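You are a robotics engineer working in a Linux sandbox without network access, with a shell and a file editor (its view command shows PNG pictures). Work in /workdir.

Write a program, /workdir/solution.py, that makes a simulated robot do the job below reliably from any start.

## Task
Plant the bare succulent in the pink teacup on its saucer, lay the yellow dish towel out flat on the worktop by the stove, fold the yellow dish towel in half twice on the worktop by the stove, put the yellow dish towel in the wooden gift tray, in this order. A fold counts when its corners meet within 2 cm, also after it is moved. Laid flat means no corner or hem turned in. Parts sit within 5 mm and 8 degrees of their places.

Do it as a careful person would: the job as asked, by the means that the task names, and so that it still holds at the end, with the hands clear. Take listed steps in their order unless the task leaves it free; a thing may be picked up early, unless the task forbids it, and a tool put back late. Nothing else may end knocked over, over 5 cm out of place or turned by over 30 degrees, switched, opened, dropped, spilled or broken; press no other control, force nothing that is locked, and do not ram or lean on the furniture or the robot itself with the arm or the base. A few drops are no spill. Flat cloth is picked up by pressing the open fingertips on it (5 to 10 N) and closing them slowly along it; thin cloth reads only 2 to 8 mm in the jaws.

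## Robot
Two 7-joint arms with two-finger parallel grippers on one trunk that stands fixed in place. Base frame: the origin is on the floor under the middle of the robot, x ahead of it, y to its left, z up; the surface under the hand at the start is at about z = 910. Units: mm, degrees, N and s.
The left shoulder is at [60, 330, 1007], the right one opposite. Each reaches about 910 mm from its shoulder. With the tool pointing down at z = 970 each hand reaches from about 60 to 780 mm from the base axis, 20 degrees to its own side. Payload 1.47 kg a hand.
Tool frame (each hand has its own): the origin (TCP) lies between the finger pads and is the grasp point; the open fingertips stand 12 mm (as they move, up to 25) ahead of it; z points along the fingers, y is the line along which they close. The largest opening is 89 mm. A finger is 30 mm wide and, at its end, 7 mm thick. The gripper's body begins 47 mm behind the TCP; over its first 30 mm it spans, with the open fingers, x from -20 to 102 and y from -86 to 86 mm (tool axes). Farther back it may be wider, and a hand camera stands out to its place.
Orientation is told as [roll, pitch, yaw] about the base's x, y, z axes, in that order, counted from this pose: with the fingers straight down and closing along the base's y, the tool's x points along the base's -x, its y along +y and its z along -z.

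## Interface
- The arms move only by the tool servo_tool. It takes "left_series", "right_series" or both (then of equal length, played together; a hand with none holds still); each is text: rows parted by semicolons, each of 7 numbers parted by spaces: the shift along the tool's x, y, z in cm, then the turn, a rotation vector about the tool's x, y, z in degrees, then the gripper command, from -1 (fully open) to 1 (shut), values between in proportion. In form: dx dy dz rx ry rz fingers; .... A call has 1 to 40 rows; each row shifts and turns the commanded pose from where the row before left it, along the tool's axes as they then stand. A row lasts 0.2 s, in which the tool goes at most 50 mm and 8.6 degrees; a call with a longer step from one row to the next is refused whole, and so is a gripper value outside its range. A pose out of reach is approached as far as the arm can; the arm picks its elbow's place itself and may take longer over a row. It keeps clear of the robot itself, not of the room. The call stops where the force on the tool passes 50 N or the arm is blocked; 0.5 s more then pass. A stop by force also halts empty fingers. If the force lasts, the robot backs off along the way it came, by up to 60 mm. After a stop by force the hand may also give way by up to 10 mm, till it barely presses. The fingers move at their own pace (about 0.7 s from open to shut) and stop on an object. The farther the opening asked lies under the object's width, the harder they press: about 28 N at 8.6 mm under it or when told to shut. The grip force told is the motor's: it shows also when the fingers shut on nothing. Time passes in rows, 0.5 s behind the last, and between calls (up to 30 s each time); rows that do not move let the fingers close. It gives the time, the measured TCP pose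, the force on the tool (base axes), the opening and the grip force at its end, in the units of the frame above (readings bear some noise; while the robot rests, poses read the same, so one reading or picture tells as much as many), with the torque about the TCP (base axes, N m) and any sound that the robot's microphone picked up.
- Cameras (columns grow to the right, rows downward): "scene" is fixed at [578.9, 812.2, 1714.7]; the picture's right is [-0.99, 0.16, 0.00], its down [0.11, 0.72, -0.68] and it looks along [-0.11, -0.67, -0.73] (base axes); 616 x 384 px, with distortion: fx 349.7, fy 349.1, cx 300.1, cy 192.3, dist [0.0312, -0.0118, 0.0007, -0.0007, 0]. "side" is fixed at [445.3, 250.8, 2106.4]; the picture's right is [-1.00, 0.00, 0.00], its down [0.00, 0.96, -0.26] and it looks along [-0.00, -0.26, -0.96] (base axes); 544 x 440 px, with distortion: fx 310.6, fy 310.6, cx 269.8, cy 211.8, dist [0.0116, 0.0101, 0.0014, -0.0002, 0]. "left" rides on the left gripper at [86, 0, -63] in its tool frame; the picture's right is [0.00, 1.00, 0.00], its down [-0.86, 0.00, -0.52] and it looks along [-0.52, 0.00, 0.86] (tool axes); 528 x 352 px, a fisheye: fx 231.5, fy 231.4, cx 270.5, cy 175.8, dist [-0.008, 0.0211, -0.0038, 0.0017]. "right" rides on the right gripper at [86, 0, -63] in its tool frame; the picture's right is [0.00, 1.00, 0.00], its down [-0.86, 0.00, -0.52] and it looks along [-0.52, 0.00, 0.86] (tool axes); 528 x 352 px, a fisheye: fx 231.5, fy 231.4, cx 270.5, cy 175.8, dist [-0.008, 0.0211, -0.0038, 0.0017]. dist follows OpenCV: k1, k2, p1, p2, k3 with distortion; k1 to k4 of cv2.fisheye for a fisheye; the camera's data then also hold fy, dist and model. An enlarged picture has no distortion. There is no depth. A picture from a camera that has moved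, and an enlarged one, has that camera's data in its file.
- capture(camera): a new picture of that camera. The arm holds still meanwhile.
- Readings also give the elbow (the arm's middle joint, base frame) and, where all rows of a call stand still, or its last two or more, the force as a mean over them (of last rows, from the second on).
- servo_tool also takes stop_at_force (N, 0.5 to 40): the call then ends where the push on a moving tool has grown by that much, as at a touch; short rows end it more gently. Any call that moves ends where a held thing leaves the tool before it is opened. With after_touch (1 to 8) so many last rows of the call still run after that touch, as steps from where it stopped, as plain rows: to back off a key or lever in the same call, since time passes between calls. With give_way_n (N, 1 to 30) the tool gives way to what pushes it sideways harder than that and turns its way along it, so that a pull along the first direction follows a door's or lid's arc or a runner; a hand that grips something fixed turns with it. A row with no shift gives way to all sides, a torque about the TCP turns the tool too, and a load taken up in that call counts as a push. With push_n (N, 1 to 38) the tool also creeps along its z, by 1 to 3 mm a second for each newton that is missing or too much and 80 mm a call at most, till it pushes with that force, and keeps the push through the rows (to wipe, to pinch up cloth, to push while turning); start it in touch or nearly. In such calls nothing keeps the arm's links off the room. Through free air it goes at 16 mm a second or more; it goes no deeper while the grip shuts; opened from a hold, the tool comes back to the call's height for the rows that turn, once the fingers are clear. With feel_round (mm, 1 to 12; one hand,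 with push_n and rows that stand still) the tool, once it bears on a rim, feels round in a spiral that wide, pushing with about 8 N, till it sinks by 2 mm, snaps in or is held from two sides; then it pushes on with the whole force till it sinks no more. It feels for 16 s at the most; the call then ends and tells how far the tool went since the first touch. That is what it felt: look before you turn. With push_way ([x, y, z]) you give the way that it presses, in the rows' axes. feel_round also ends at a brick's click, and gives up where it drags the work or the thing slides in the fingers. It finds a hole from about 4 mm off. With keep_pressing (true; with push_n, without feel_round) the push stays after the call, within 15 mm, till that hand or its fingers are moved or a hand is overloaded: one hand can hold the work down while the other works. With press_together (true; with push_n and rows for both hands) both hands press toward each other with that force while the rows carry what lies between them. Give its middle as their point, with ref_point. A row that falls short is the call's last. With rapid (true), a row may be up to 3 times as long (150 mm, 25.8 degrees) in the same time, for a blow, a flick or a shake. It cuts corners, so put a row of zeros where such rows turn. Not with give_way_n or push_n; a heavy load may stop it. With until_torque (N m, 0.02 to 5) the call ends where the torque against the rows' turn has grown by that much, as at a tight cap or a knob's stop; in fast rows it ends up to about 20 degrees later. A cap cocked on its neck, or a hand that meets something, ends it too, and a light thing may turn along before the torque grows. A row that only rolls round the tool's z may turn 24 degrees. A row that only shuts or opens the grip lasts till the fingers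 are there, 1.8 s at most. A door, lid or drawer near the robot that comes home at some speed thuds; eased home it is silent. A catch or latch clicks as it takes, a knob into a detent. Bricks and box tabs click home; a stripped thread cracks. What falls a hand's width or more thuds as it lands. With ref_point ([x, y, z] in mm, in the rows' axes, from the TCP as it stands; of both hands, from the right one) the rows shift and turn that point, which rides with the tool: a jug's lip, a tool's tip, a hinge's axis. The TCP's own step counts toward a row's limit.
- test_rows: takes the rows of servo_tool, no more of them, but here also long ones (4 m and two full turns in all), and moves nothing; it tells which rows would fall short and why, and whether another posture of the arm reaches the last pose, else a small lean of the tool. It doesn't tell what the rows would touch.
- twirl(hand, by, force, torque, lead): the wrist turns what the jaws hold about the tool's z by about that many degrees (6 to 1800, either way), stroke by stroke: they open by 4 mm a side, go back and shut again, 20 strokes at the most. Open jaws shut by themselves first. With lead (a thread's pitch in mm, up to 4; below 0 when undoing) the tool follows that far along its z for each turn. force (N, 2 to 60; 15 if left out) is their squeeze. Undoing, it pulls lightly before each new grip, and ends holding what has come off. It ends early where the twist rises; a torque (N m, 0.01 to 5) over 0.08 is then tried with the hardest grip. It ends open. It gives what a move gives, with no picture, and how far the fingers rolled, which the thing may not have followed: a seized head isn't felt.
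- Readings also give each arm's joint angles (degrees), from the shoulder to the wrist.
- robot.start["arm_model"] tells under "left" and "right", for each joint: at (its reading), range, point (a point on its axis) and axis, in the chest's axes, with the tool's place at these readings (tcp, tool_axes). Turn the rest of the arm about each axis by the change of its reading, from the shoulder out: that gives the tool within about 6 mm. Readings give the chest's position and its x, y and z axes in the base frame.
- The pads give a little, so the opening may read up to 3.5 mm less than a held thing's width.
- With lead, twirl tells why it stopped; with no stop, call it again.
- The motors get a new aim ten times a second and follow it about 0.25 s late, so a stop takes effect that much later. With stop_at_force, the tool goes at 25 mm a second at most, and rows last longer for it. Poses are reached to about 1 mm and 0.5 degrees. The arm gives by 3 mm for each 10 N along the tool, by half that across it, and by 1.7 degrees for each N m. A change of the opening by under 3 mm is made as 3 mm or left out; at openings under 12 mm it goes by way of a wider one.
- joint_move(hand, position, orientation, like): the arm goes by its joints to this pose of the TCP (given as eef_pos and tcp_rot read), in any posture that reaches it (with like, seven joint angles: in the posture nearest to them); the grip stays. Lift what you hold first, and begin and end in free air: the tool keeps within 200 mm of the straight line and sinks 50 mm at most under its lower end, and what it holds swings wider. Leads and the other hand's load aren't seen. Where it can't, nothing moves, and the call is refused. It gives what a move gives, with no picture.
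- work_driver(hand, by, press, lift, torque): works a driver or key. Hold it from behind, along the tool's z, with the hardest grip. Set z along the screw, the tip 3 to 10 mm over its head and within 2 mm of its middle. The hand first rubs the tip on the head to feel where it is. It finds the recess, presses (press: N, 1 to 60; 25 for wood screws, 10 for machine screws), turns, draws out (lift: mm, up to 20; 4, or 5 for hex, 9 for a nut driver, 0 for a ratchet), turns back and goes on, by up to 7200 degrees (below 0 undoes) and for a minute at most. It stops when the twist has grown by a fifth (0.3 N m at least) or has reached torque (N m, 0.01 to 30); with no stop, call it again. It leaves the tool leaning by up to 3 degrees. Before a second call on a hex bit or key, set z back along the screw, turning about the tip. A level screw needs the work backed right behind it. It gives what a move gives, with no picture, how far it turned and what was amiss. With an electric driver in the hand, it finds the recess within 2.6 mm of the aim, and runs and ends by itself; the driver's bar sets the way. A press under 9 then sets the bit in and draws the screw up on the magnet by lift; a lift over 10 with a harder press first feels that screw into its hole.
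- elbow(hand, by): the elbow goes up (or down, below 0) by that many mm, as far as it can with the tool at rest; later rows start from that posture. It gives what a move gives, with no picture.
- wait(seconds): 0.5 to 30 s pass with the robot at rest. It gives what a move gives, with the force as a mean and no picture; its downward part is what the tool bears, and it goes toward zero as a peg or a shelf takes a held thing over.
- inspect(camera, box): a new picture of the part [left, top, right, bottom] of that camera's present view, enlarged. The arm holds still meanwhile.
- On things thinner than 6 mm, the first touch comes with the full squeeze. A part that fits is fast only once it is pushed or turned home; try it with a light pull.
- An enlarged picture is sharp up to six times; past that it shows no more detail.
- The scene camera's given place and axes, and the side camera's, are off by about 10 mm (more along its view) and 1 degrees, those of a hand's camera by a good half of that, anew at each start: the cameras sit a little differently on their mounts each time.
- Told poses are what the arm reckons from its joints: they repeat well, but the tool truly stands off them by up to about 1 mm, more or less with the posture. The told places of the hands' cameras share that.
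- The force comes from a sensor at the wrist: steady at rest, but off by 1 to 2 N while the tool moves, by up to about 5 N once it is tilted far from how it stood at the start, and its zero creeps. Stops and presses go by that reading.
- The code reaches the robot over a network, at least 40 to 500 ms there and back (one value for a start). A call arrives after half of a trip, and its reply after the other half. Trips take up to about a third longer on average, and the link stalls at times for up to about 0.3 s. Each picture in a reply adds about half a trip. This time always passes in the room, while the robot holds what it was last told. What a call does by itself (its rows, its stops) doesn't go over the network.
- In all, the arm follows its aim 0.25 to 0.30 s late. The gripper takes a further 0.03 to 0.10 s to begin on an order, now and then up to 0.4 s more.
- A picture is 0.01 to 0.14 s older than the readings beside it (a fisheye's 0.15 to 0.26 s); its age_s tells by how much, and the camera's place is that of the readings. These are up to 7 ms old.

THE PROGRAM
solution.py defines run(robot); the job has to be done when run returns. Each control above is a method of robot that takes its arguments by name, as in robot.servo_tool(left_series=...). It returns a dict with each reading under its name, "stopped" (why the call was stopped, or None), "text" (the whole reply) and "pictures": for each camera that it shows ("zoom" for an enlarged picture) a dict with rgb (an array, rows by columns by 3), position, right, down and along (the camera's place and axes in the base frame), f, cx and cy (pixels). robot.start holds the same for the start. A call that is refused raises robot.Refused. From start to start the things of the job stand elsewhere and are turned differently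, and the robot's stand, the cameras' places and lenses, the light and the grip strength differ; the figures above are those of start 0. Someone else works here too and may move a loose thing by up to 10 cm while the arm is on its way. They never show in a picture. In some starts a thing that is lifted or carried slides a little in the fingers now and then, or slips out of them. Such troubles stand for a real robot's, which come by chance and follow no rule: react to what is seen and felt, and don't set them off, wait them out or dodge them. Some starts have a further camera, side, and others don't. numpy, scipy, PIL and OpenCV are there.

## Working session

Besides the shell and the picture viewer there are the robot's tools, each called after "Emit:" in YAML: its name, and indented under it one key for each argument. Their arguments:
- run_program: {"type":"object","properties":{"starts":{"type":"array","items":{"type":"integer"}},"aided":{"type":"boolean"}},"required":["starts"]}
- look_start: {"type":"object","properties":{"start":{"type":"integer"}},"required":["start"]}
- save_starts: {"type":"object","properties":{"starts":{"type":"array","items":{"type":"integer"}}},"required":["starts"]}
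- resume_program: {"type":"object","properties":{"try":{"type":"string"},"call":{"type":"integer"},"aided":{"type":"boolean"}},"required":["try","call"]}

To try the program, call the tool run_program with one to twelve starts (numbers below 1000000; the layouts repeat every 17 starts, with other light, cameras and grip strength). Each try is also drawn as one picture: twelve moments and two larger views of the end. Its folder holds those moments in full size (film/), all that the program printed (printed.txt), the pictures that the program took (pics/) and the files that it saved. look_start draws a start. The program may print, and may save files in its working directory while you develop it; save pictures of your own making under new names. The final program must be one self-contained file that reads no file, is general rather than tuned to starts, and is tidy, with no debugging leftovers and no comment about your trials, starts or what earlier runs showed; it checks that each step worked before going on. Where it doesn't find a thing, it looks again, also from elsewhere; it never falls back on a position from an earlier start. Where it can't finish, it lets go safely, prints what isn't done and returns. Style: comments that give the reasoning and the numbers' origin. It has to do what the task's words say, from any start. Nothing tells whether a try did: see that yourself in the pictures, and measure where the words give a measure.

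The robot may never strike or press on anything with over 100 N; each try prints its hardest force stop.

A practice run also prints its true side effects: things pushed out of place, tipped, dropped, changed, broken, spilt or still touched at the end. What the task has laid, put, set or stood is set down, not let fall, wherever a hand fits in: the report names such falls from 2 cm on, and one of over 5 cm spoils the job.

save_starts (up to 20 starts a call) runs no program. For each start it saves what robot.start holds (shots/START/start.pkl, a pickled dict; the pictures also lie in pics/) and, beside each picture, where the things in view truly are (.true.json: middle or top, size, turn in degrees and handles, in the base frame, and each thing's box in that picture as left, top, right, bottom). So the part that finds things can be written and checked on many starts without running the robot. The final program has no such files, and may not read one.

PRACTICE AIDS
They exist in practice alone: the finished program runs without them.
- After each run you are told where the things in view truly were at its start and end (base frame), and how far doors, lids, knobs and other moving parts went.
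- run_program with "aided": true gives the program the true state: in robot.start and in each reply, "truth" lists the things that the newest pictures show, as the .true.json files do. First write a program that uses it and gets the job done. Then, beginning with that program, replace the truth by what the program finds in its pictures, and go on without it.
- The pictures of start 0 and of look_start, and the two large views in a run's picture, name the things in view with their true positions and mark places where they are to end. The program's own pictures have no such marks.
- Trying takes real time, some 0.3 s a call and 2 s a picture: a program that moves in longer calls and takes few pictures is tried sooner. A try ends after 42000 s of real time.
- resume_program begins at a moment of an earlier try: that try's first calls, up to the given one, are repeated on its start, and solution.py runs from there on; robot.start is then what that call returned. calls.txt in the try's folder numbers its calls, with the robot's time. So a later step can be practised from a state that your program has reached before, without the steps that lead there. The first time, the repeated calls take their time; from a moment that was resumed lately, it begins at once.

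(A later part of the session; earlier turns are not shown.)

View /workdir/v/scene_a.png

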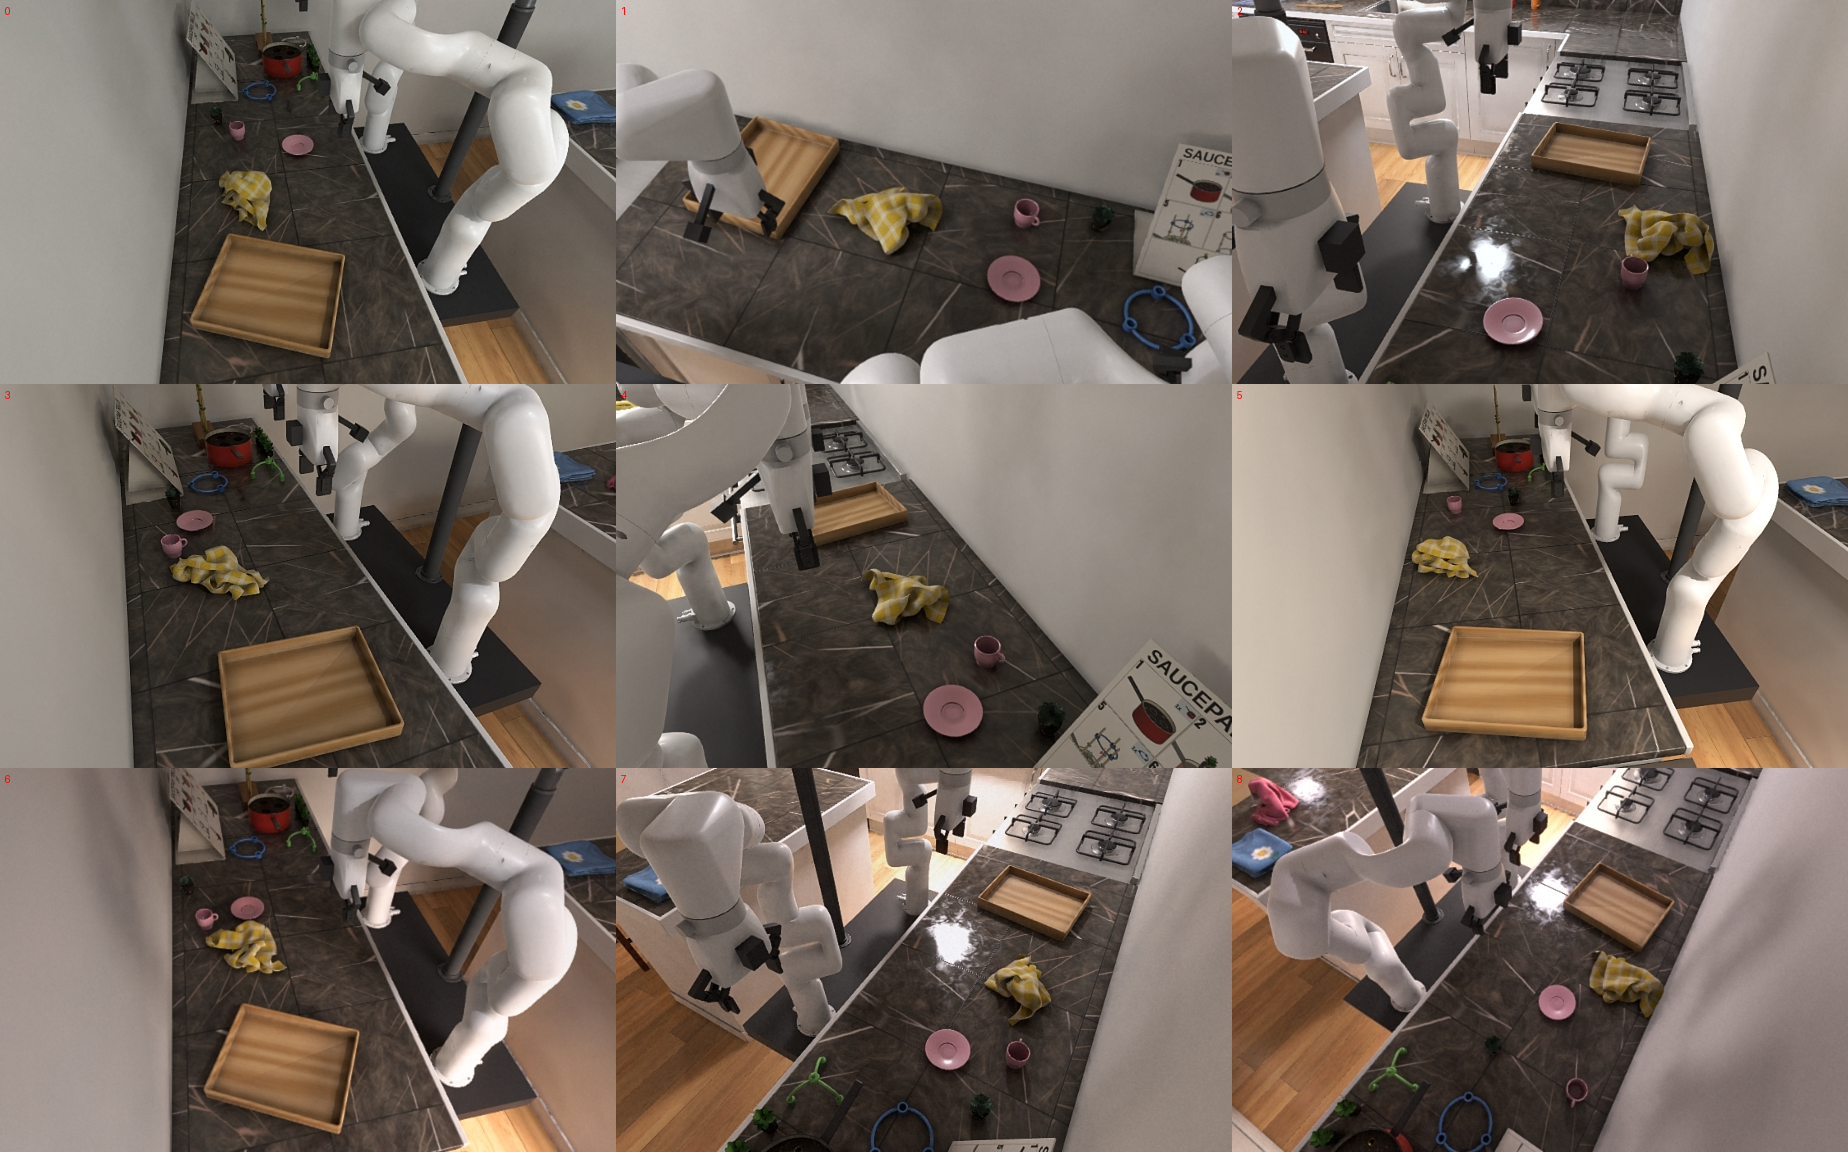

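View /workdir/v/left_a.png

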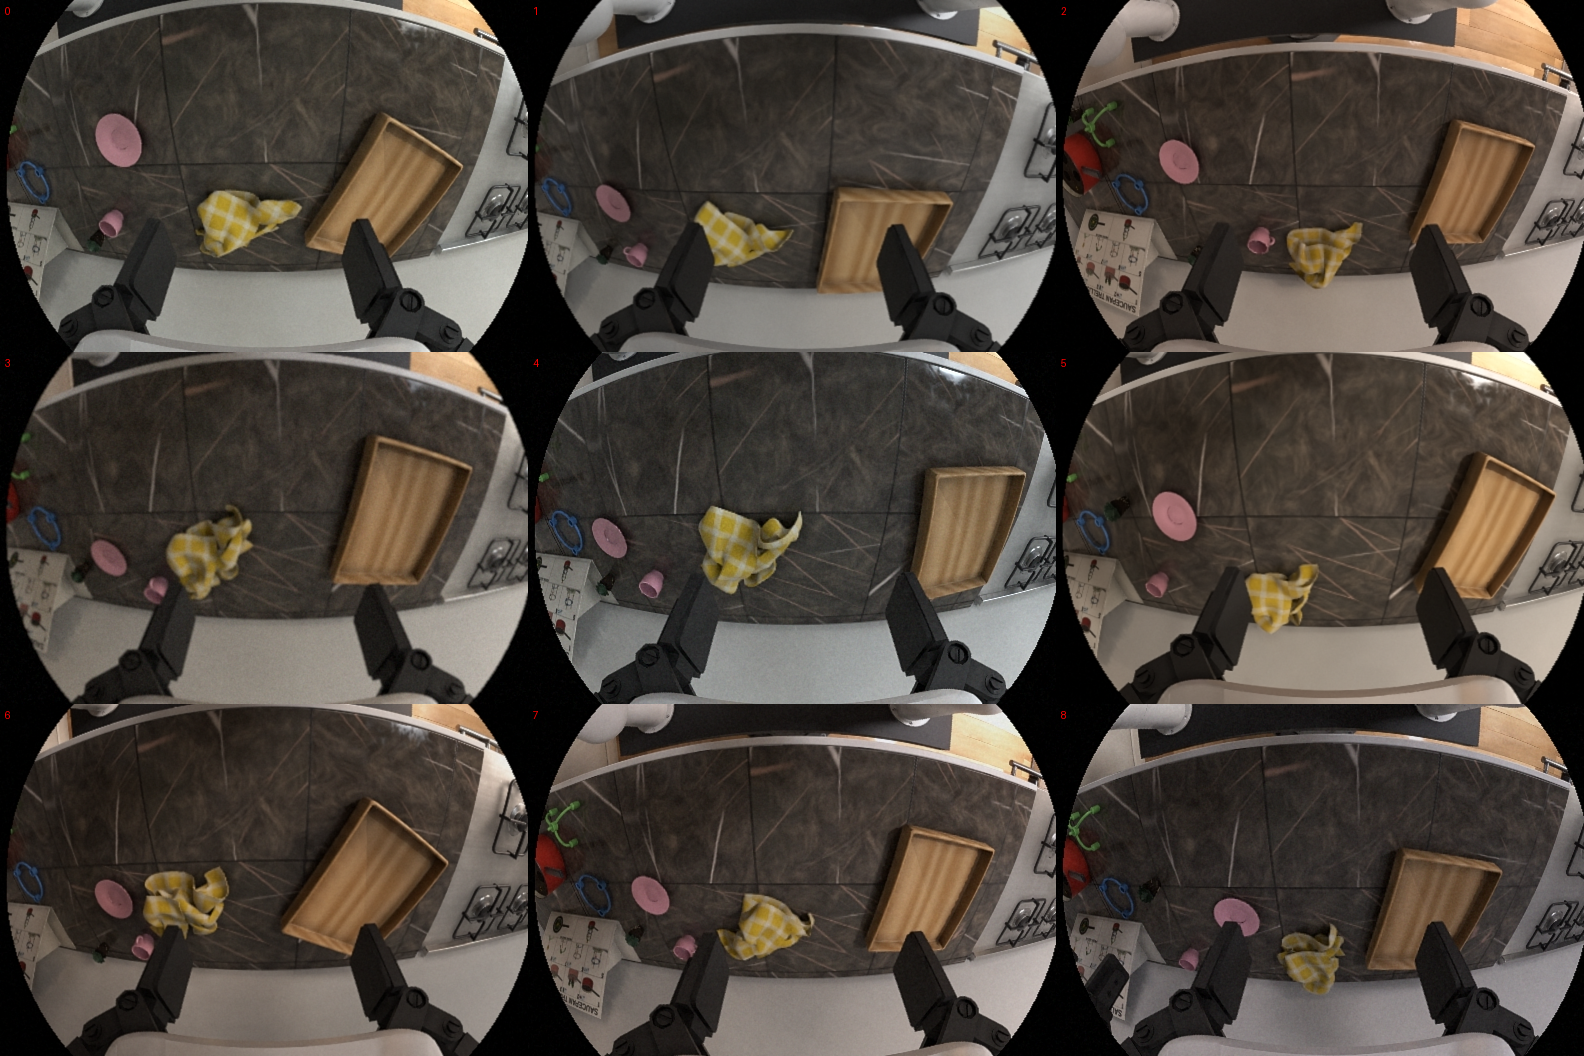

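View /workdir/v/side_b.png

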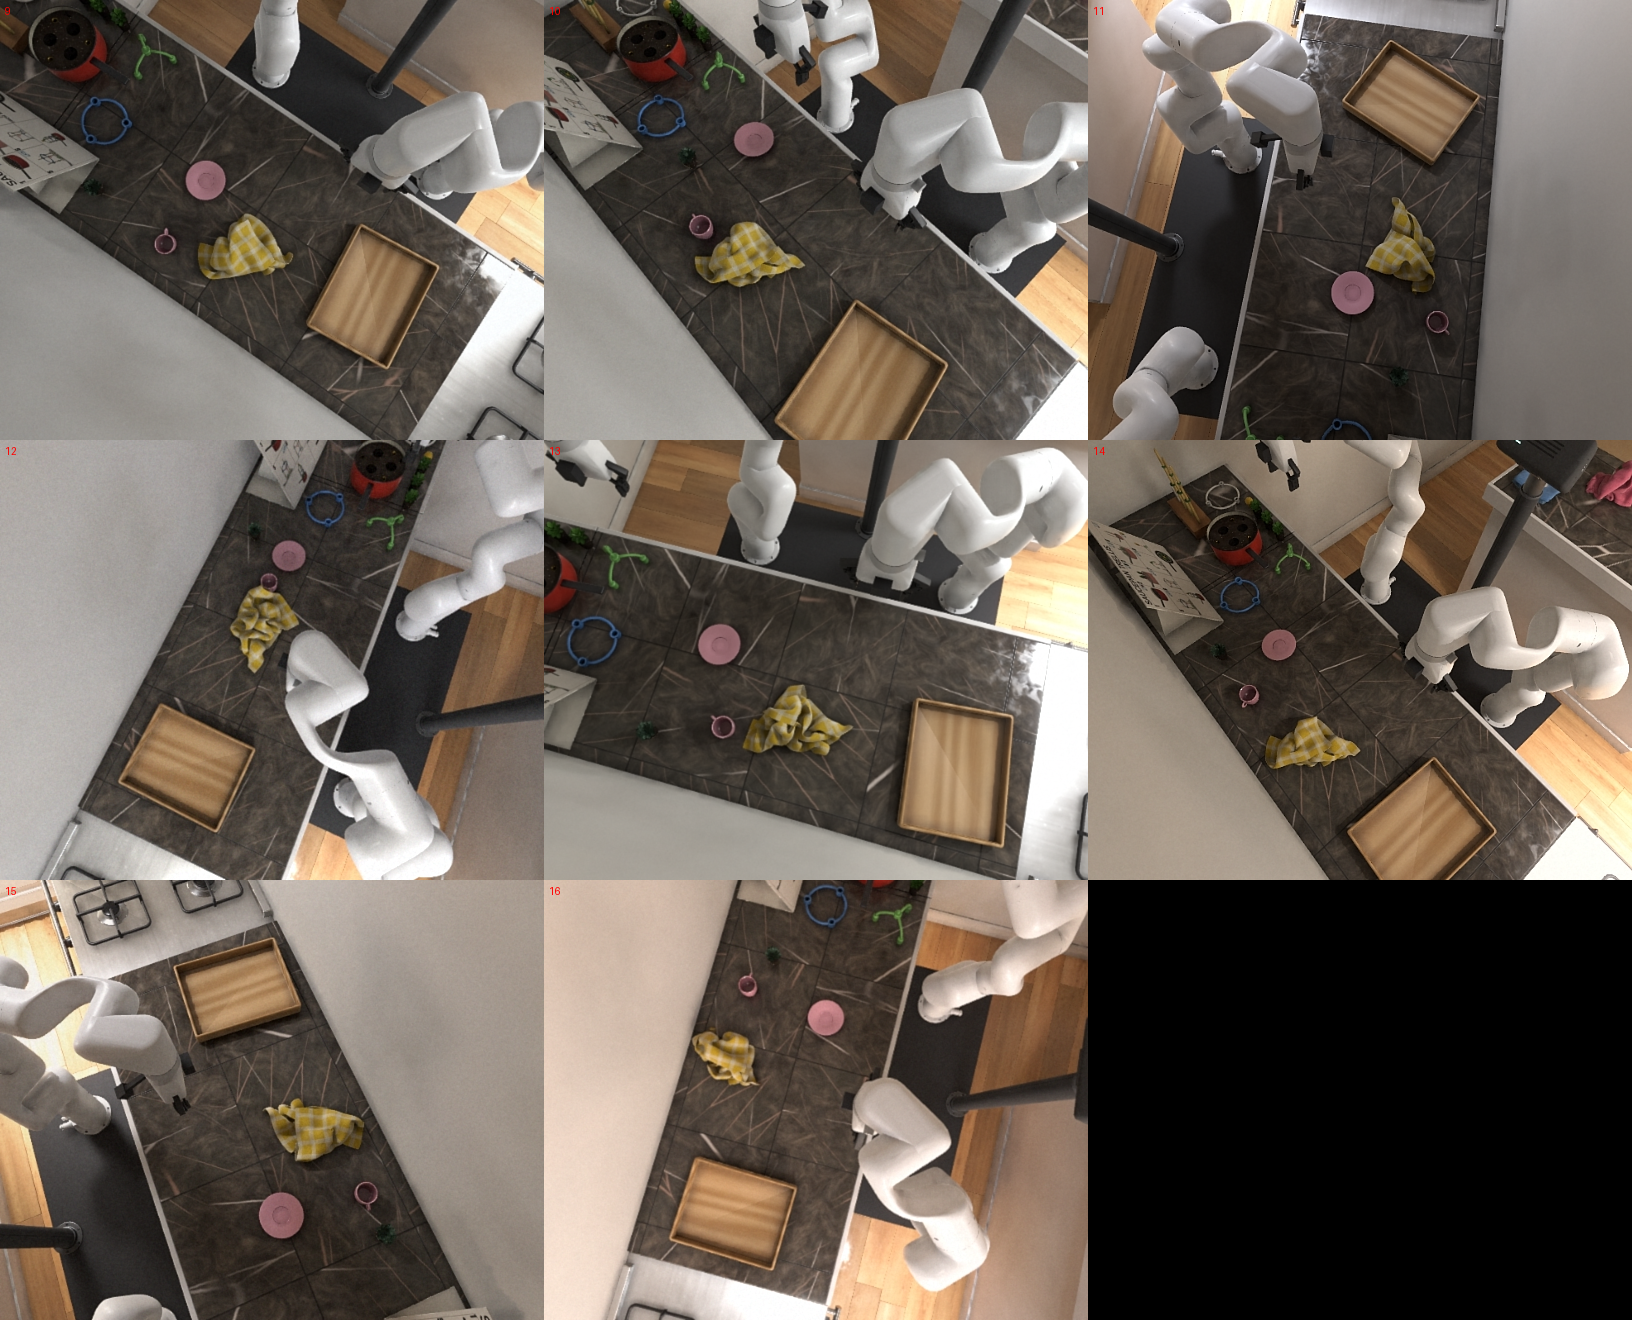

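```bash
mkdir -p /workdir/src; cd /workdir; cat > src/xlib.py <<'E'
import numpy as np, cv2, time, pickle
from scipy.spatial.transform import Rotation as Rot
np.set_printoptions(precision=1, suppress=True, linewidth=200)
R0 = np.diag([-1., 1., -1.])
def rpy2R(rpy): return Rot.from_euler('xyz', rpy, degrees=True).as_matrix() @ R0
def R2rpy(R): return Rot.from_matrix(R @ R0).as_euler('xyz', degrees=True)
def down(yaw=0., tilt=0.):
    """tilt>0: fingers lean toward the hand's forward direction"""
    return (Rot.from_euler('z', yaw, degrees=True) * Rot.from_euler('y', -tilt, degrees=True)).as_matrix() @ R0
def gcmd(w): return float(np.clip(1 - 2 * w / 89., -1, 1))
class X:
    def __init__(s, robot):
        s.r = robot; s.last = robot.start; s.g = {h: gcmd(robot.start[h+'_gripper_width']) if robot.start[h+'_grip_force']<5 else 1. for h in ('left','right')}
        s.truth = {}; s.upd(robot.start); s.n=0
    def upd(s, o):
        if 'left_eef_pos' in o: s.last = o
        for t in o.get('truth', []) if isinstance(o.get('truth', []), list) else o['truth']['things']: s.truth[t['name']] = t
        return o
    def p(s, h): return np.array(s.last[h + '_eef_pos'], float)
    def R(s, h): return rpy2R(s.last[h + '_tcp_rot'])
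    def rows(s, h, way, n):
        p, R = s.p(h), s.R(h); g = s.g[h]; out = []
        for (p1, R1, g1), k in zip(way, n):
            p1 = p if p1 is None else np.array(p1, float); R1 = R if R1 is None else R1; g1 = g if g1 is None else g1
            rv = Rot.from_matrix(R.T @ R1).as_rotvec() / k; dp = (p1 - p) / k; dR = Rot.from_rotvec(rv).as_matrix()
            for i in range(k):
                out.append(list(R.T @ dp / 10) + list(np.degrees(rv)) + [g + (g1 - g) * (i + 1) / k]); R = R @ dR
            p, g = p1, g1
        s.g[h] = g
        return '; '.join(' '.join('%.4f' % v for v in r) for r in out)
    def go(s, step=45., ang=8., n=None, **kw):
        ways = {h: kw.pop(h) for h in ('left', 'right') if h in kw}
        ways = {h: (w if isinstance(w, list) else [w]) for h, w in ways.items()}
        m = len(next(iter(ways.values())))
        ns = [1] * m
        for h, way in ways.items():
            p, R = s.p(h), s.R(h)
            for i, (p1, R1, g1) in enumerate(way):
                p1 = p if p1 is None else np.array(p1, float); R1 = R if R1 is None else R1
                ns[i] = max(ns[i], int(np.ceil(np.linalg.norm(p1 - p) / step)), int(np.ceil(np.degrees(Rot.from_matrix(R.T @ R1).magnitude()) / ang)))
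                p, R = p1, R1
        if n: ns = [max(a, b) for a, b in zip(ns, n if isinstance(n, list) else [n] * m)]
        t=time.time()
        o = s.upd(s.r.servo_tool(**{h + '_series': s.rows(h, w, ns) for h, w in ways.items()}, **kw))
        s.n+=1
        print('go',s.n, 'clk', o['clock'], 'rt %.1f'%(time.time()-t), list(o['pictures']), o['stopped'], *[f"{h[0]}: {s.p(h)} {np.array(o[h+'_tcp_rot'])} F{np.array(o[h+'_wrist_force'])} w{o[h+'_gripper_width']} g{o[h+'_grip_force']}" for h in ways])
        return o
    def cap(s, c): return s.upd(s.r.capture(camera=c))['pictures'][c]
    def towel(s):
        t = s.truth['yellow dish towel']; print('  towel', t['own_corners'], t['lies_open'], t['top_z']); return np.array(t['own_corners'])
E
cat > src/e1.py <<'E'
def run(robot):
    x = X(robot)
    print(type(robot.start['truth']), [a for a in dir(robot) if not a.startswith('_')])
    for nm in ('pink teacup','small pink saucer','bare succulent'):
        c = np.array(x.truth[nm]['centre'])
        o = x.go(right=([c[0]-30, c[1], 1050], down(0), -1))
        if nm=='pink teacup': print(o['text']); print(list(o))
        t=time.time()
        o = robot.inspect(camera='right', box=[170,80,370,260]); print('inspect', time.time()-t)
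        if nm=='pink teacup': print(o['text']); print({k:{a:(b.shape if a=='rgb' else b) for a,b in v.items()} for k,v in o['pictures'].items()})
    o = x.go(right=([c[0]-120, c[1], 1000], down(0,30), -1))
    o = robot.inspect(camera='right', box=[170,20,370,200])
    x.go(right=([400,-300,1200], down(0), -1))
    C = x.towel()
    c = C[0]+np.array([5,-15,0])
    x.go(left=([c[0]-30,c[1]-80,1080], down(0), -1))
    o = robot.inspect(camera='left', box=[120,40,420,260])
    x.go(left=([c[0],c[1],970], down(90), gcmd(50)))
    x.go(left=([c[0],c[1],915], None, None), stop_at_force=6, step=10)
    x.go(left=(None, None, 1), n=8, push_n=6)
    x.go(left=([480,100,1400], down(0), None))
    for cam in ('scene','side','right'): x.cap(cam)
    x.towel()
E
cat src/xlib.py src/e1.py > solution.py
```

```text
(no output)
```

Emit:
run_program:
  starts: [0]
  aided: true

```text
start 0: the program ran to its end; ended at 33 s after 18 calls; force stops 0; side effects: gift towel is still touched; picture: runs/002_start0/film.png
truly, at the start (base frame, mm): small pink saucer middle [423.0, -155.0, 919.0], turned -49.0 degrees; pink teacup middle [636.0, -259.0, 936.0], turned -49.0 degrees; bare succulent middle [704.0, -349.0, 945.0], turned -71.0 degrees; yellow dish towel middle [620.0, 68.0, 939.0], its own corners [[582.0, 206.0, 922.0], [647.0, 153.0, 911.0], [676.0, -35.0, 911.0], [571.0, 126.0, 948.0]], 17% lying open; worktop by the stove top [510.0, 0.0, 910.0], turned -90.0 degrees; tray top [572.0, 393.0, 917.0], turned -112.0 degrees; green trellis dome middle [308.0, -550.0, 948.0], turned -90.0 degrees; sweet pea seedling middle [257.0, -670.0, 951.0], turned -90.0 degrees; old red saucepan middle [402.0, -675.0, 962.0], turned -90.0 degrees; sweet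 pea seedling middle [257.0, -742.0, 951.0], turned -90.0 degrees; beaded cane middle [462.0, -895.0, 1060.0], turned -90.0 degrees; sweet pea seedling middle [257.0, -814.0, 951.0], turned -90.0 degrees; blue trellis hoop middle [526.0, -550.0, 918.0], turned -90.0 degrees; beaded cane middle [462.0, -945.0, 1060.0], turned -90.0 degrees; yellow ball finial middle [252.0, -882.0, 929.0], turned -90.0 degrees; beaded cane middle [462.0, -995.0, 1060.0], turned -90.0 degrees
truly, at the end (base frame, mm): small pink saucer middle [423.0, -155.0, 919.0], turned -49.0 degrees; pink teacup middle [636.0, -259.0, 936.0], turned -49.0 degrees; bare succulent middle [704.0, -349.0, 945.0], turned -71.0 degrees; yellow dish towel middle [516.0, 90.0, 1030.0], its own corners [[520.0, 132.0, 1234.0], [472.0, 170.0, 984.0], [682.0, -19.0, 911.0], [390.0, 41.0, 911.0]], 26% lying open; worktop by the stove top [510.0, 0.0, 910.0], turned -90.0 degrees; tray top [572.0, 393.0, 917.0], turned -112.0 degrees; green trellis dome middle [308.0, -550.0, 948.0], turned -90.0 degrees; blue trellis hoop middle [526.0, -550.0, 918.0], turned -90.0 degrees; wooden gift tray middle [572.0, 393.0, 930.0], turned -112.0 degrees
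1]
right_tcp_rot: [-0.1, 0.2, -0.2]
right_wrist_force: [0.0, -0.7, -0.1]
right_ft_torque: [0.08, -0.01, -0.01]
right_gripper_width: 88.8
right_grip_force: 0.0
right_joint angles: [-119.5, -61.1, 75.6, 80.1, 62.4, 107.4, 152.6]
right_elbow: [226.9, -137.1, 1160.0]
right joints allow a turn about the tool's z of: [20.0, -350.0]
chest position: [-0.0, -0.0, 1006.8]
chest axes: [[1.0, 0.0, 0.0], [0.0, 1.0, 0.0001], [0.0, -0.0001, 1.0]]
['stopped', 'text', 'clock', 'left_eef_pos', 'left_tcp_rot', 'left_wrist_force', 'left_ft_torque', 'left_gripper_width', 'left_grip_force', 'left_joint angles', 'left_elbow', 'right_eef_pos', 'right_tcp_rot', 'right_wrist_force', 'right_ft_torque', 'right_gripper_width', 'right_grip_force', 'right_joint angles', 'right_elbow', "right joints allow a turn about the tool's z of", 'chest position', 'chest axes', 'truth', 'pictures']
inspect 1.2888374328613281
2.32 times; it has an f, cx and cy of its own
{'zoom': {'position': array([ 519. , -256.5, 1113. ]), 'right': array([ 0.,  1., -0.]), 'down': array([0.9, 0. , 0.5]), 'along': array([ 0.5, -0. , -0.9]), 'f': 536.1, 'cx': 265.3, 'cy': 280.9, 'age_s': 0.215, 'rgb': (528, 528, 3)}}
go 2 clk 6.9 rt 2.6 [] None r: [ 392.2 -156.1 1050.8] [ 0.  -0.2  0.1] F[ 0.2  0.  -0.4] w88.8 g0.0
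inspect 1.0980758666992188
go 3 clk 10.1 rt 3.7 [] None r: [ 674.6 -347.  1049.5] [ 0.  -0.1  0.1] F[ 0.2 -0.5  0.2] w88.8 g0.1
inspect 0.8449959754943848
go 4 clk 12.7 rt 2.8 [] None r: [ 584.7 -349.8  999.5] [  0.2 -29.8   0. ] F[-0.1 -0.4  0.2] w88.8 g0.0
go 5 clk 15.0 rt 2.7 [] None r: [ 399.1 -300.  1200.4] [-0.3 -0.4 -0.1] F[0.6 0.1 0.1] w88.8 g0.1
  towel [[582.0, 206.0, 922.0], [647.0, 153.0, 911.0], [676.0, -35.0, 911.0], [571.0, 126.0, 948.0]] 0.17 998.0
go 6 clk 17.7 rt 3.0 [] None l: [ 556.9  110.2 1081.3] [0. 0. 0.] F[0.1 0.1 0.1] w88.8 g0.0
go 7 clk 21.7 rt 4.9 [] None l: [587.6 191.3 968.6] [ 0.1  0.  90.1] F[-0.2  0.   0. ] w50.4 g0.0
go 8 clk 24.3 rt 3.9 [] stopped in row 6 (left hand): the force on the tool changed by as much as was asked; the commanded pose now lies on the row's line, as far along as the tool got l: [587.1 191.9 933. ] [ 0.1  0.  90.1] F[-1.4  0.3  2.5] w47.6 g0.1
go 9 clk 29.8 rt 23.0 [] None l: [587.1 191.7 934.4] [ 0.  0. 90.] F[-1.7  0.7  6.8] w2.3 g28.1
go 10 clk 32.4 rt 15.3 [] None l: [ 511.4  127.6 1255.6] [ 0.   0.1 27.1] F[ 0.1  0.  -0.5] w2.3 g28.1
  towel [[520.0, 132.0, 1234.0], [476.0, 168.0, 983.0], [682.0, -19.0, 911.0], [390.0, 41.0, 911.0]] 0.26 1272.0
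```

```bash
cd /workdir; ls -R runs/002_start0 | head -60; cat runs/002_start0/calls.txt | cut -c1-250; head -30 runs/002_start0/printed.txt
```

```text
runs/002_start0:
calls.txt
film
film.png
pics
printed.txt
solution.py

runs/002_start0/film:
00_0s.png
01_7s.png
02_7s.png
03_13s.png
04_18s.png
05_18s.png
06_24s.png
07_24s.png
08_30s.png
09_33s.png
10_33s.png
11_33s.png

runs/002_start0/pics:
000_left.json
000_left.png
000_right.json
000_right.png
000_scene.json
000_scene.png
000_side.json
000_side.png
002_zoom.json
002_zoom.png
005_zoom.json
005_zoom.png
007_zoom.json
007_zoom.png
010_zoom.json
010_zoom.png
013_zoom.json
013_zoom.png
021_scene.json
021_scene.png
022_side.json
022_side.png
023_right.json
023_right.png
1 4.6 s servo_tool
2 4.8 s inspect
3 6.9 s servo_tool
4 7.0 s inspect
5 10.1 s servo_tool
6 10.3 s inspect
7 12.7 s servo_tool
8 12.9 s inspect
9 15.0 s servo_tool
10 17.7 s servo_tool
11 17.8 s inspect
12 21.7 s servo_tool
13 24.3 s servo_tool
14 29.8 s servo_tool
15 32.4 s servo_tool
16 32.5 s capture
17 32.7 s capture
18 33.0 s capture
<class 'list'> ['Refused', 'start']
go 1 clk 4.6 rt 6.0 [] None r: [ 606.5 -258.6 1049.1] [-0.1  0.2 -0.2] F[ 0.  -0.7 -0.1] w88.8 g0.0
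clock: 4.6
left_eef_pos: [368.0, 133.2, 1222.4]
left_tcp_rot: [0.0, 0.0, 0.0]
left_wrist_force: [-0.2, 0.1, -0.3]
left_ft_torque: [0.01, -0.03, -0.01]
left_gripper_width: 88.8
left_grip_force: 0.1
left_joint angles: [48.0, -14.4, -11.9, 88.7, -3.1, 105.4, -144.4]
left_elbow: [52.1, 355.1, 1303.8]
right_eef_pos: [606.5, -258.6, 1049.1]
right_tcp_rot: [-0.1, 0.2, -0.2]
right_wrist_force: [0.0, -0.7, -0.1]
right_ft_torque: [0.08, -0.01, -0.01]
right_gripper_width: 88.8
right_grip_force: 0.0
right_joint angles: [-119.5, -61.1, 75.6, 80.1, 62.4, 107.4, 152.6]
right_elbow: [226.9, -137.1, 1160.0]
right joints allow a turn about the tool's z of: [20.0, -350.0]
chest position: [-0.0, -0.0, 1006.8]
chest axes: [[1.0, 0.0, 0.0], [0.0, 1.0, 0.0001], [0.0, -0.0001, 1.0]]
['stopped', 'text', 'clock', 'left_eef_pos', 'left_tcp_rot', 'left_wrist_force', 'left_ft_torque', 'left_gripper_width', 'left_grip_force', 'left_joint angles', 'left_elbow', 'right_eef_pos', 'right_tcp_rot', 'right_wrist_force', 'right_ft_torque', 'right_gripper_width', 'right_grip_force', 'right_joint angles', 'right_elbow', "right joints allow a turn about the tool's z of", 'chest position', 'chest axes', 'truth', 'pictures']
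inspect 1.2888374328613281
2.32 times; it has an f, cx and cy of its own
{'zoom': {'position': array([ 519. , -256.5, 1113. ]), 'right': array([ 0.,  1., -0.]), 'down': array([0.9, 0. , 0.5]), 'along': array([ 0.5, -0. , -0.9]), 'f': 536.1, 'cx': 265.3, 'cy': 280.9, 'age_s': 0.215, 'rgb': (528, 528, 3)}}
go 2 clk 6.9 rt 2.6 [] None r: [ 392.2 -156.1 1050.8] [ 0.  -0.2  0.1] F[ 0.2  0.  -0.4] w88.8 g0.0
inspect 1.0980758666992188
go 3 clk 10.1 rt 3.7 [] None r: [ 674.6 -347.  1049.5] [ 0.  -0.1  0.1] F[ 0.2 -0.5  0.2] w88.8 g0.1
inspect 0.8449959754943848
```

View /workdir/runs/002_start0/film.png

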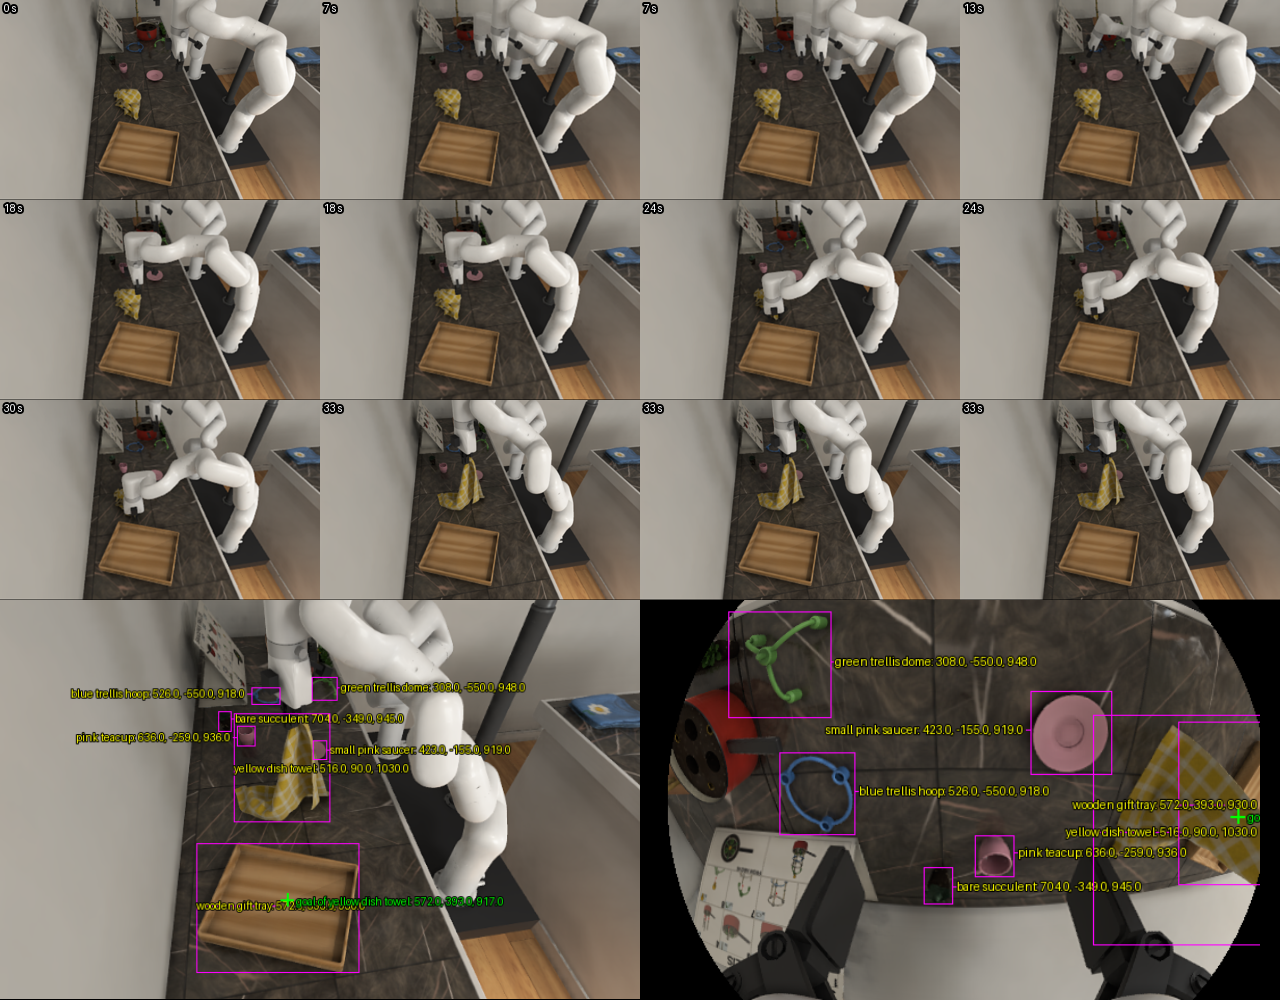

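```bash
cd /workdir; cat > mont.py <<'E'
import sys
from PIL import Image,ImageDraw
out=sys.argv[1]; cols=int(sys.argv[2]); w=int(sys.argv[3]); fs=sys.argv[4:]
ims=[Image.open(f).convert('RGB') for f in fs]
ims=[im.resize((w,int(im.height*w/im.width)),Image.LANCZOS) for im in ims]
h=max(i.height for i in ims); rows=(len(ims)+cols-1)//cols
M=Image.new('RGB',(w*cols,h*rows))
for i,(im,f) in enumerate(zip(ims,fs)):
    ImageDraw.Draw(im).text((3,3),'/'.join(f.split('/')[-3:]).replace('pics/','').replace('.png',''),fill=(255,0,0))
    M.paste(im,((i%cols)*w,(i//cols)*h))
M.save(out)
E
python3 mont.py v/m.png 3 480 runs/002_start0/pics/*zoom.png runs/002_start0/pics/023_right.png
```

```text
(no output)
```

View /workdir/v/m.png

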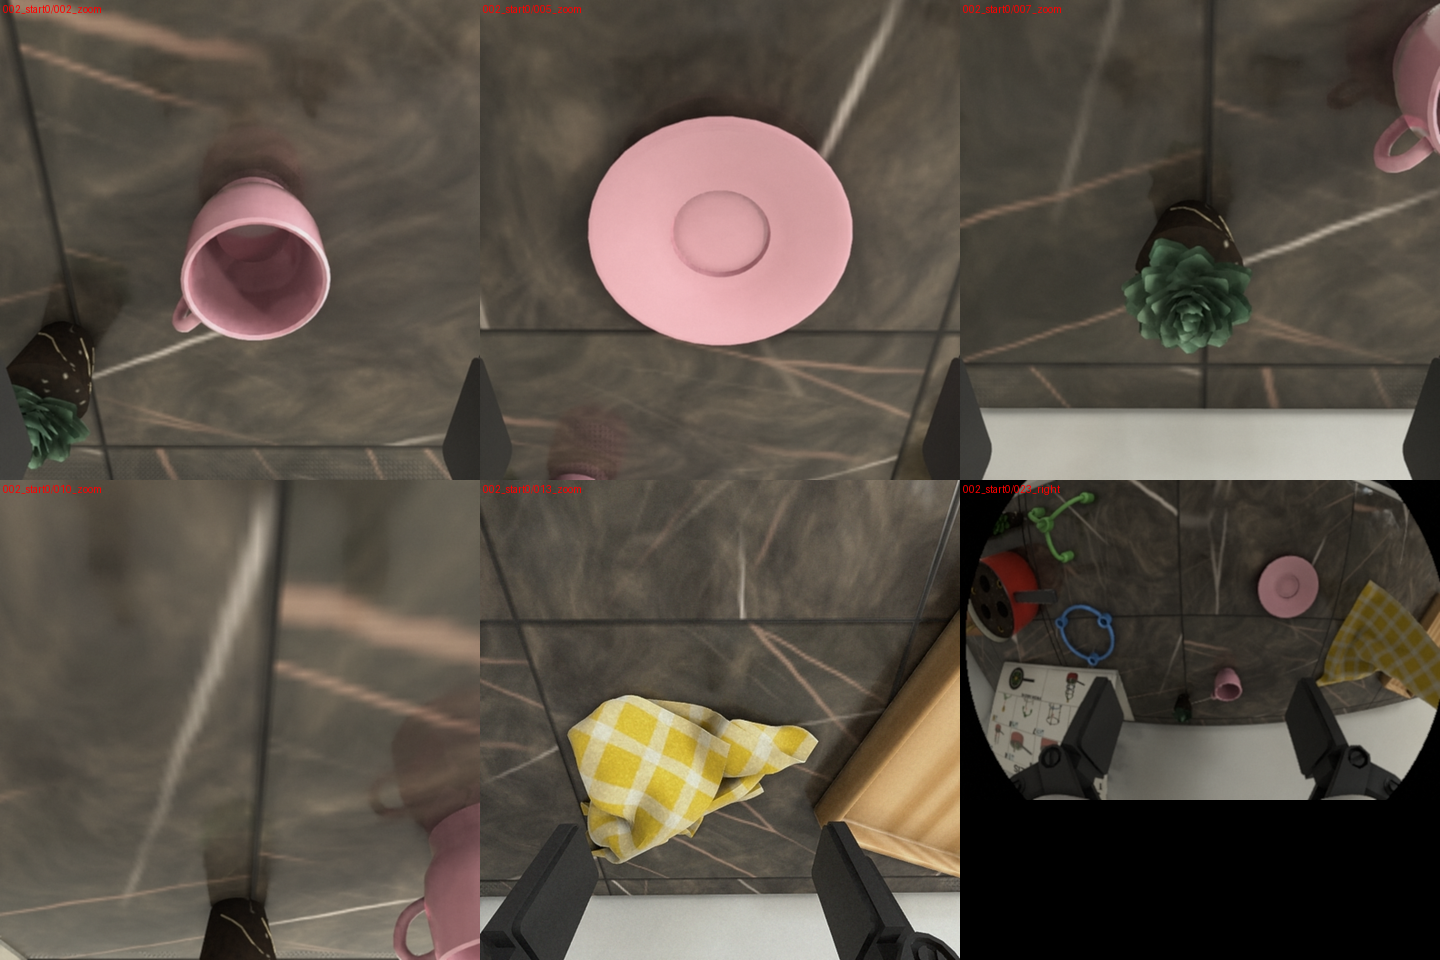

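```bash
cd /workdir; pip list 2>/dev/null | head -40; which gcc g++ cc; cat > src/a_motion.py <<'E'
import cv2
import numpy as np
from scipy import ndimage
from scipy.optimize import least_squares
from scipy.spatial.transform import Rotation

HANDS = ("left", "right")
OTHER = {"left": "right", "right": "left"}
SHOULDER = {"left": np.array([60.0, 330.0]), "right": np.array([60.0, -330.0])}
FINGERS_DOWN = np.diag([-1.0, 1.0, -1.0])  # the tool's axes at roll = pitch = yaw = 0
OPEN = 89.0                                # the largest opening, mm
UP = np.array([0.0, 0.0, 1.0])


class Failed(Exception):
    """A step that could not be done; the text says what is missing."""


def unit(v):
    v = np.asarray(v, float)
    return v / max(np.linalg.norm(v), 1e-9)


def heading(v):
    return float(np.degrees(np.arctan2(v[1], v[0])))


def way(degrees):
    return np.array([np.cos(np.radians(degrees)), np.sin(np.radians(degrees))])


def wrap(degrees):
    return (degrees + 180.0) % 360.0 - 180.0


def at(xy, z):
    return np.array([xy[0], xy[1], z], float)


def dist(a, b):
    return float(np.linalg.norm(np.asarray(a, float) - np.asarray(b, float)))


class Pose:
    """A tool pose with its opening.

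    yaw is where the hand's camera faces with the fingers down (the jaws close across that
    way), and is not wrapped, so that it also says which way round the wrist goes. lean is a
    level vector: the fingers swing out toward it by its length in degrees.
    """

    def __init__(self, p, yaw, lean=(0.0, 0.0), width=OPEN):
        self.p, self.yaw = np.array(p, float), float(yaw)
        self.lean, self.width = np.array(lean, float), float(width)

    def but(self, **changes):
        return Pose(**{**vars(self), **changes})

    def shifted(self, by):
        return self.but(p=self.p + by)

    def toward(self, other, share):
        return Pose(**{k: v + (getattr(other, k) - v) * share for k, v in vars(self).items()})

    @property
    def axes(self):
        swing = Rotation.from_rotvec([self.lean[1], -self.lean[0], 0.0], degrees=True)
        return (swing * Rotation.from_euler("z", self.yaw, degrees=True)).as_matrix() @ FINGERS_DOWN


def wrist_yaw(hand, xy, yaw):
    """The turn of this yaw that the wrist has: its stops lie where the camera faces away
    from the shoulder, so it covers the one full turn from that heading on."""
    out = heading(np.asarray(xy[:2]) - SHOULDER[hand])
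    return out + (yaw - out) % 360.0


def wrist_room(hand, xy, yaw):
    """Degrees between this yaw and the wrist's stops."""
    return abs(wrap(yaw - heading(np.asarray(xy[:2]) - SHOULDER[hand])))


class Arms:
    """Turns poses in the base frame into rows, and keeps the newest readings."""

    def __init__(self, robot):
        self.robot, self.now = robot, robot.start
        self.aim = {}
        for hand in HANDS:
            held = self.now[hand + "_grip_force"] > 5
            self.aim[hand] = self.measured(hand, 0.0 if held else self.opening(hand))

    def call(self, name, **arguments):
        reply = getattr(self.robot, name)(**arguments)
        if "left_eef_pos" in reply:
            self.now = reply
        return reply

    def axes(self, hand):
        turn = Rotation.from_euler("xyz", self.now[hand + "_tcp_rot"], degrees=True)
        return turn.as_matrix() @ FINGERS_DOWN

    def place(self, hand):
        return np.array(self.now[hand + "_eef_pos"], float)

    def opening(self, hand):
        return float(self.now[hand + "_gripper_width"])

    def force(self, hand):
        return np.array(self.now[hand + "_wrist_force"], float)

    def measured(self, hand, width):
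        axes, p = self.axes(hand), self.place(hand)
        lean = unit(axes[:2, 2]) * np.degrees(np.arccos(np.clip(-axes[2, 2], -1, 1)))
        turn = Pose(p, 0, lean).axes.T @ axes
        yaw = -heading(turn[:2, 0])
        # The last joint reads zero with the camera facing the shoulder; it settles the turn.
        last = self.now[hand + "_joint angles"][6] * (1 if hand == "left" else -1)
        rough = heading(p[:2] - SHOULDER[hand]) + 180 + last
        return Pose(p, rough + wrap(yaw - rough), lean, width)

    def plan(self, goals, speed, turn_rate, least_rows):
        """Poses row by row through the goals, the hands in step."""
        track = {hand: [self.aim[hand]] for hand in goals}
        for leg in zip(*goals.values()):
            rows = least_rows
            for hand, goal in zip(goals, leg):
                start = track[hand][-1]
                turn = abs(goal.yaw - start.yaw) + dist(goal.lean, start.lean)
                rows = max(rows, dist(goal.p, start.p) / (0.2 * speed), turn / (0.2 * turn_rate))
            rows = int(np.ceil(rows - 1e-6))
            for hand, goal in zip(goals, leg):
                start = track[hand][-1]
                track[hand] += [start.toward(goal, (i + 1) / rows) for i in range(rows)]
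        return track

    @staticmethod
    def series(poses):
        rows = []
        for a, b in zip(poses, poses[1:]):
            shift = a.axes.T @ (b.p - a.p) / 10
            turn = Rotation.from_matrix(a.axes.T @ b.axes).as_rotvec(degrees=True)
            grip = np.clip(1 - 2 * b.width / OPEN, -1, 1)
            rows.append(" ".join(f"{v:.4f}" for v in (*shift, *turn, grip)))
        return "; ".join(rows)

    def move(self, goals, speed=230.0, turn_rate=42.0, least_rows=1, **options):
        """Moves the hands through their goals ({hand: pose or list of poses}); True if all
        arrived. The default paces are just under a row's limits of 50 mm and 8.6 degrees."""
        goals = {h: g if isinstance(g, list) else [g] for h, g in goals.items()}
        track = self.plan(goals, speed, turn_rate, least_rows)
        rows = len(next(iter(track.values()))) - 1
        for first in range(0, rows, 40):
            part = {hand: poses[first:first + 41] for hand, poses in track.items()}
            reply = self.call("servo_tool", **options,
                              **{h + "_series": self.series(p) for h, p in part.items()})
            arrived = not reply["stopped"]
            for hand, poses in part.items():
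                real = self.measured(hand, poses[-1].width)
                arrived &= dist(real.p, poses[-1].p) < 8 or "push_n" in options
                self.aim[hand] = real
            if not arrived:
                return False
        return True
E
cat > src/x_debug.py <<'E'

import time, pickle
np.set_printoptions(precision=1, suppress=True, linewidth=200)
TRUTH = {}
_call = Arms.call
NCALL=[0]
def _dbg_call(self, name, **a):
    t = time.time()
    r = _call(self, name, **a)
    NCALL[0]+=1
    for th in r.get('truth', []) or []: TRUTH[th['name']] = th
    if name == 'servo_tool':
        hs = [h for h in HANDS if h + '_series' in a]
        s = ''
        for h in hs:
            m = self.measured(h, 0)
            s += f" {h[0]}:{m.p} y{m.yaw:.0f} l{m.lean.round()} F{self.force(h)} w{self.opening(h)} g{r[h+'_grip_force']:.0f} j7 {r[h+'_joint angles'][6]:.0f} el{r[h+'_elbow'][2]:.0f}"
        extra = [l for l in r['text'].split('\n') if not (l.split(':')[0] in r)]
        print(f"#{NCALL[0]} t{r['clock']} rt{time.time()-t:.0f}", s, (r['stopped'] or '')[:90], ' | '.join(extra)[:200] if not r['stopped'] else '')
    return r
Arms.call = _dbg_call
def truth_init(robot):
    for th in robot.start.get('truth', []) or []: TRUTH[th['name']] = th
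def towel_truth(tag=''):
    t = TRUTH.get('yellow dish towel')
    if t is None: return None
    C = np.array(t['own_corners'])
    print('  TOWEL', tag, C.astype(int).tolist(), 'open', t['lies_open'], 'top', t['top_z'], 'sides', [int(dist(C[i], C[(i+1) % 4])) for i in range(4)], 'diag', int(dist(C[0],C[2])), int(dist(C[1],C[3])))
    return C
E
cat > src/e2.py <<'E'
def run(robot):
    truth_init(robot)
    a = Arms(robot)
    def cap(c): a.call('capture', camera=c)
    L = a.aim['left']; R = a.aim['right']; print(vars(L), vars(R))
    a.move({'left': L.but(p=[450,80,1480], yaw=150, lean=70*way(-30)), 'right': R.but(p=[400,-300,1150], yaw=90, lean=[0,50])})
    for c in ('scene','side','right'): cap(c)
    towel_truth()
    a.call('wait', seconds=1); cap('right'); towel_truth()
    a.call('inspect', camera='right', box=[120,20,420,320])
    for az in (-70, 10):
        a.move({'left': a.aim['left'].but(yaw=180+az, lean=70*way(az))})
        a.call('inspect', camera='right', box=[120,20,420,320]); towel_truth()
    cap('left')
E
cat src/a_motion.py src/x_debug.py src/e2.py > solution.py
```

```text
which: no gcc in (/usr/local/sbin:/usr/local/bin:/usr/sbin:/usr/bin:/sbin:/bin)
which: no g++ in (/usr/local/sbin:/usr/local/bin:/usr/sbin:/usr/bin:/sbin:/bin)
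which: no cc in (/usr/local/sbin:/usr/local/bin:/usr/sbin:/usr/bin:/sbin:/bin)
```

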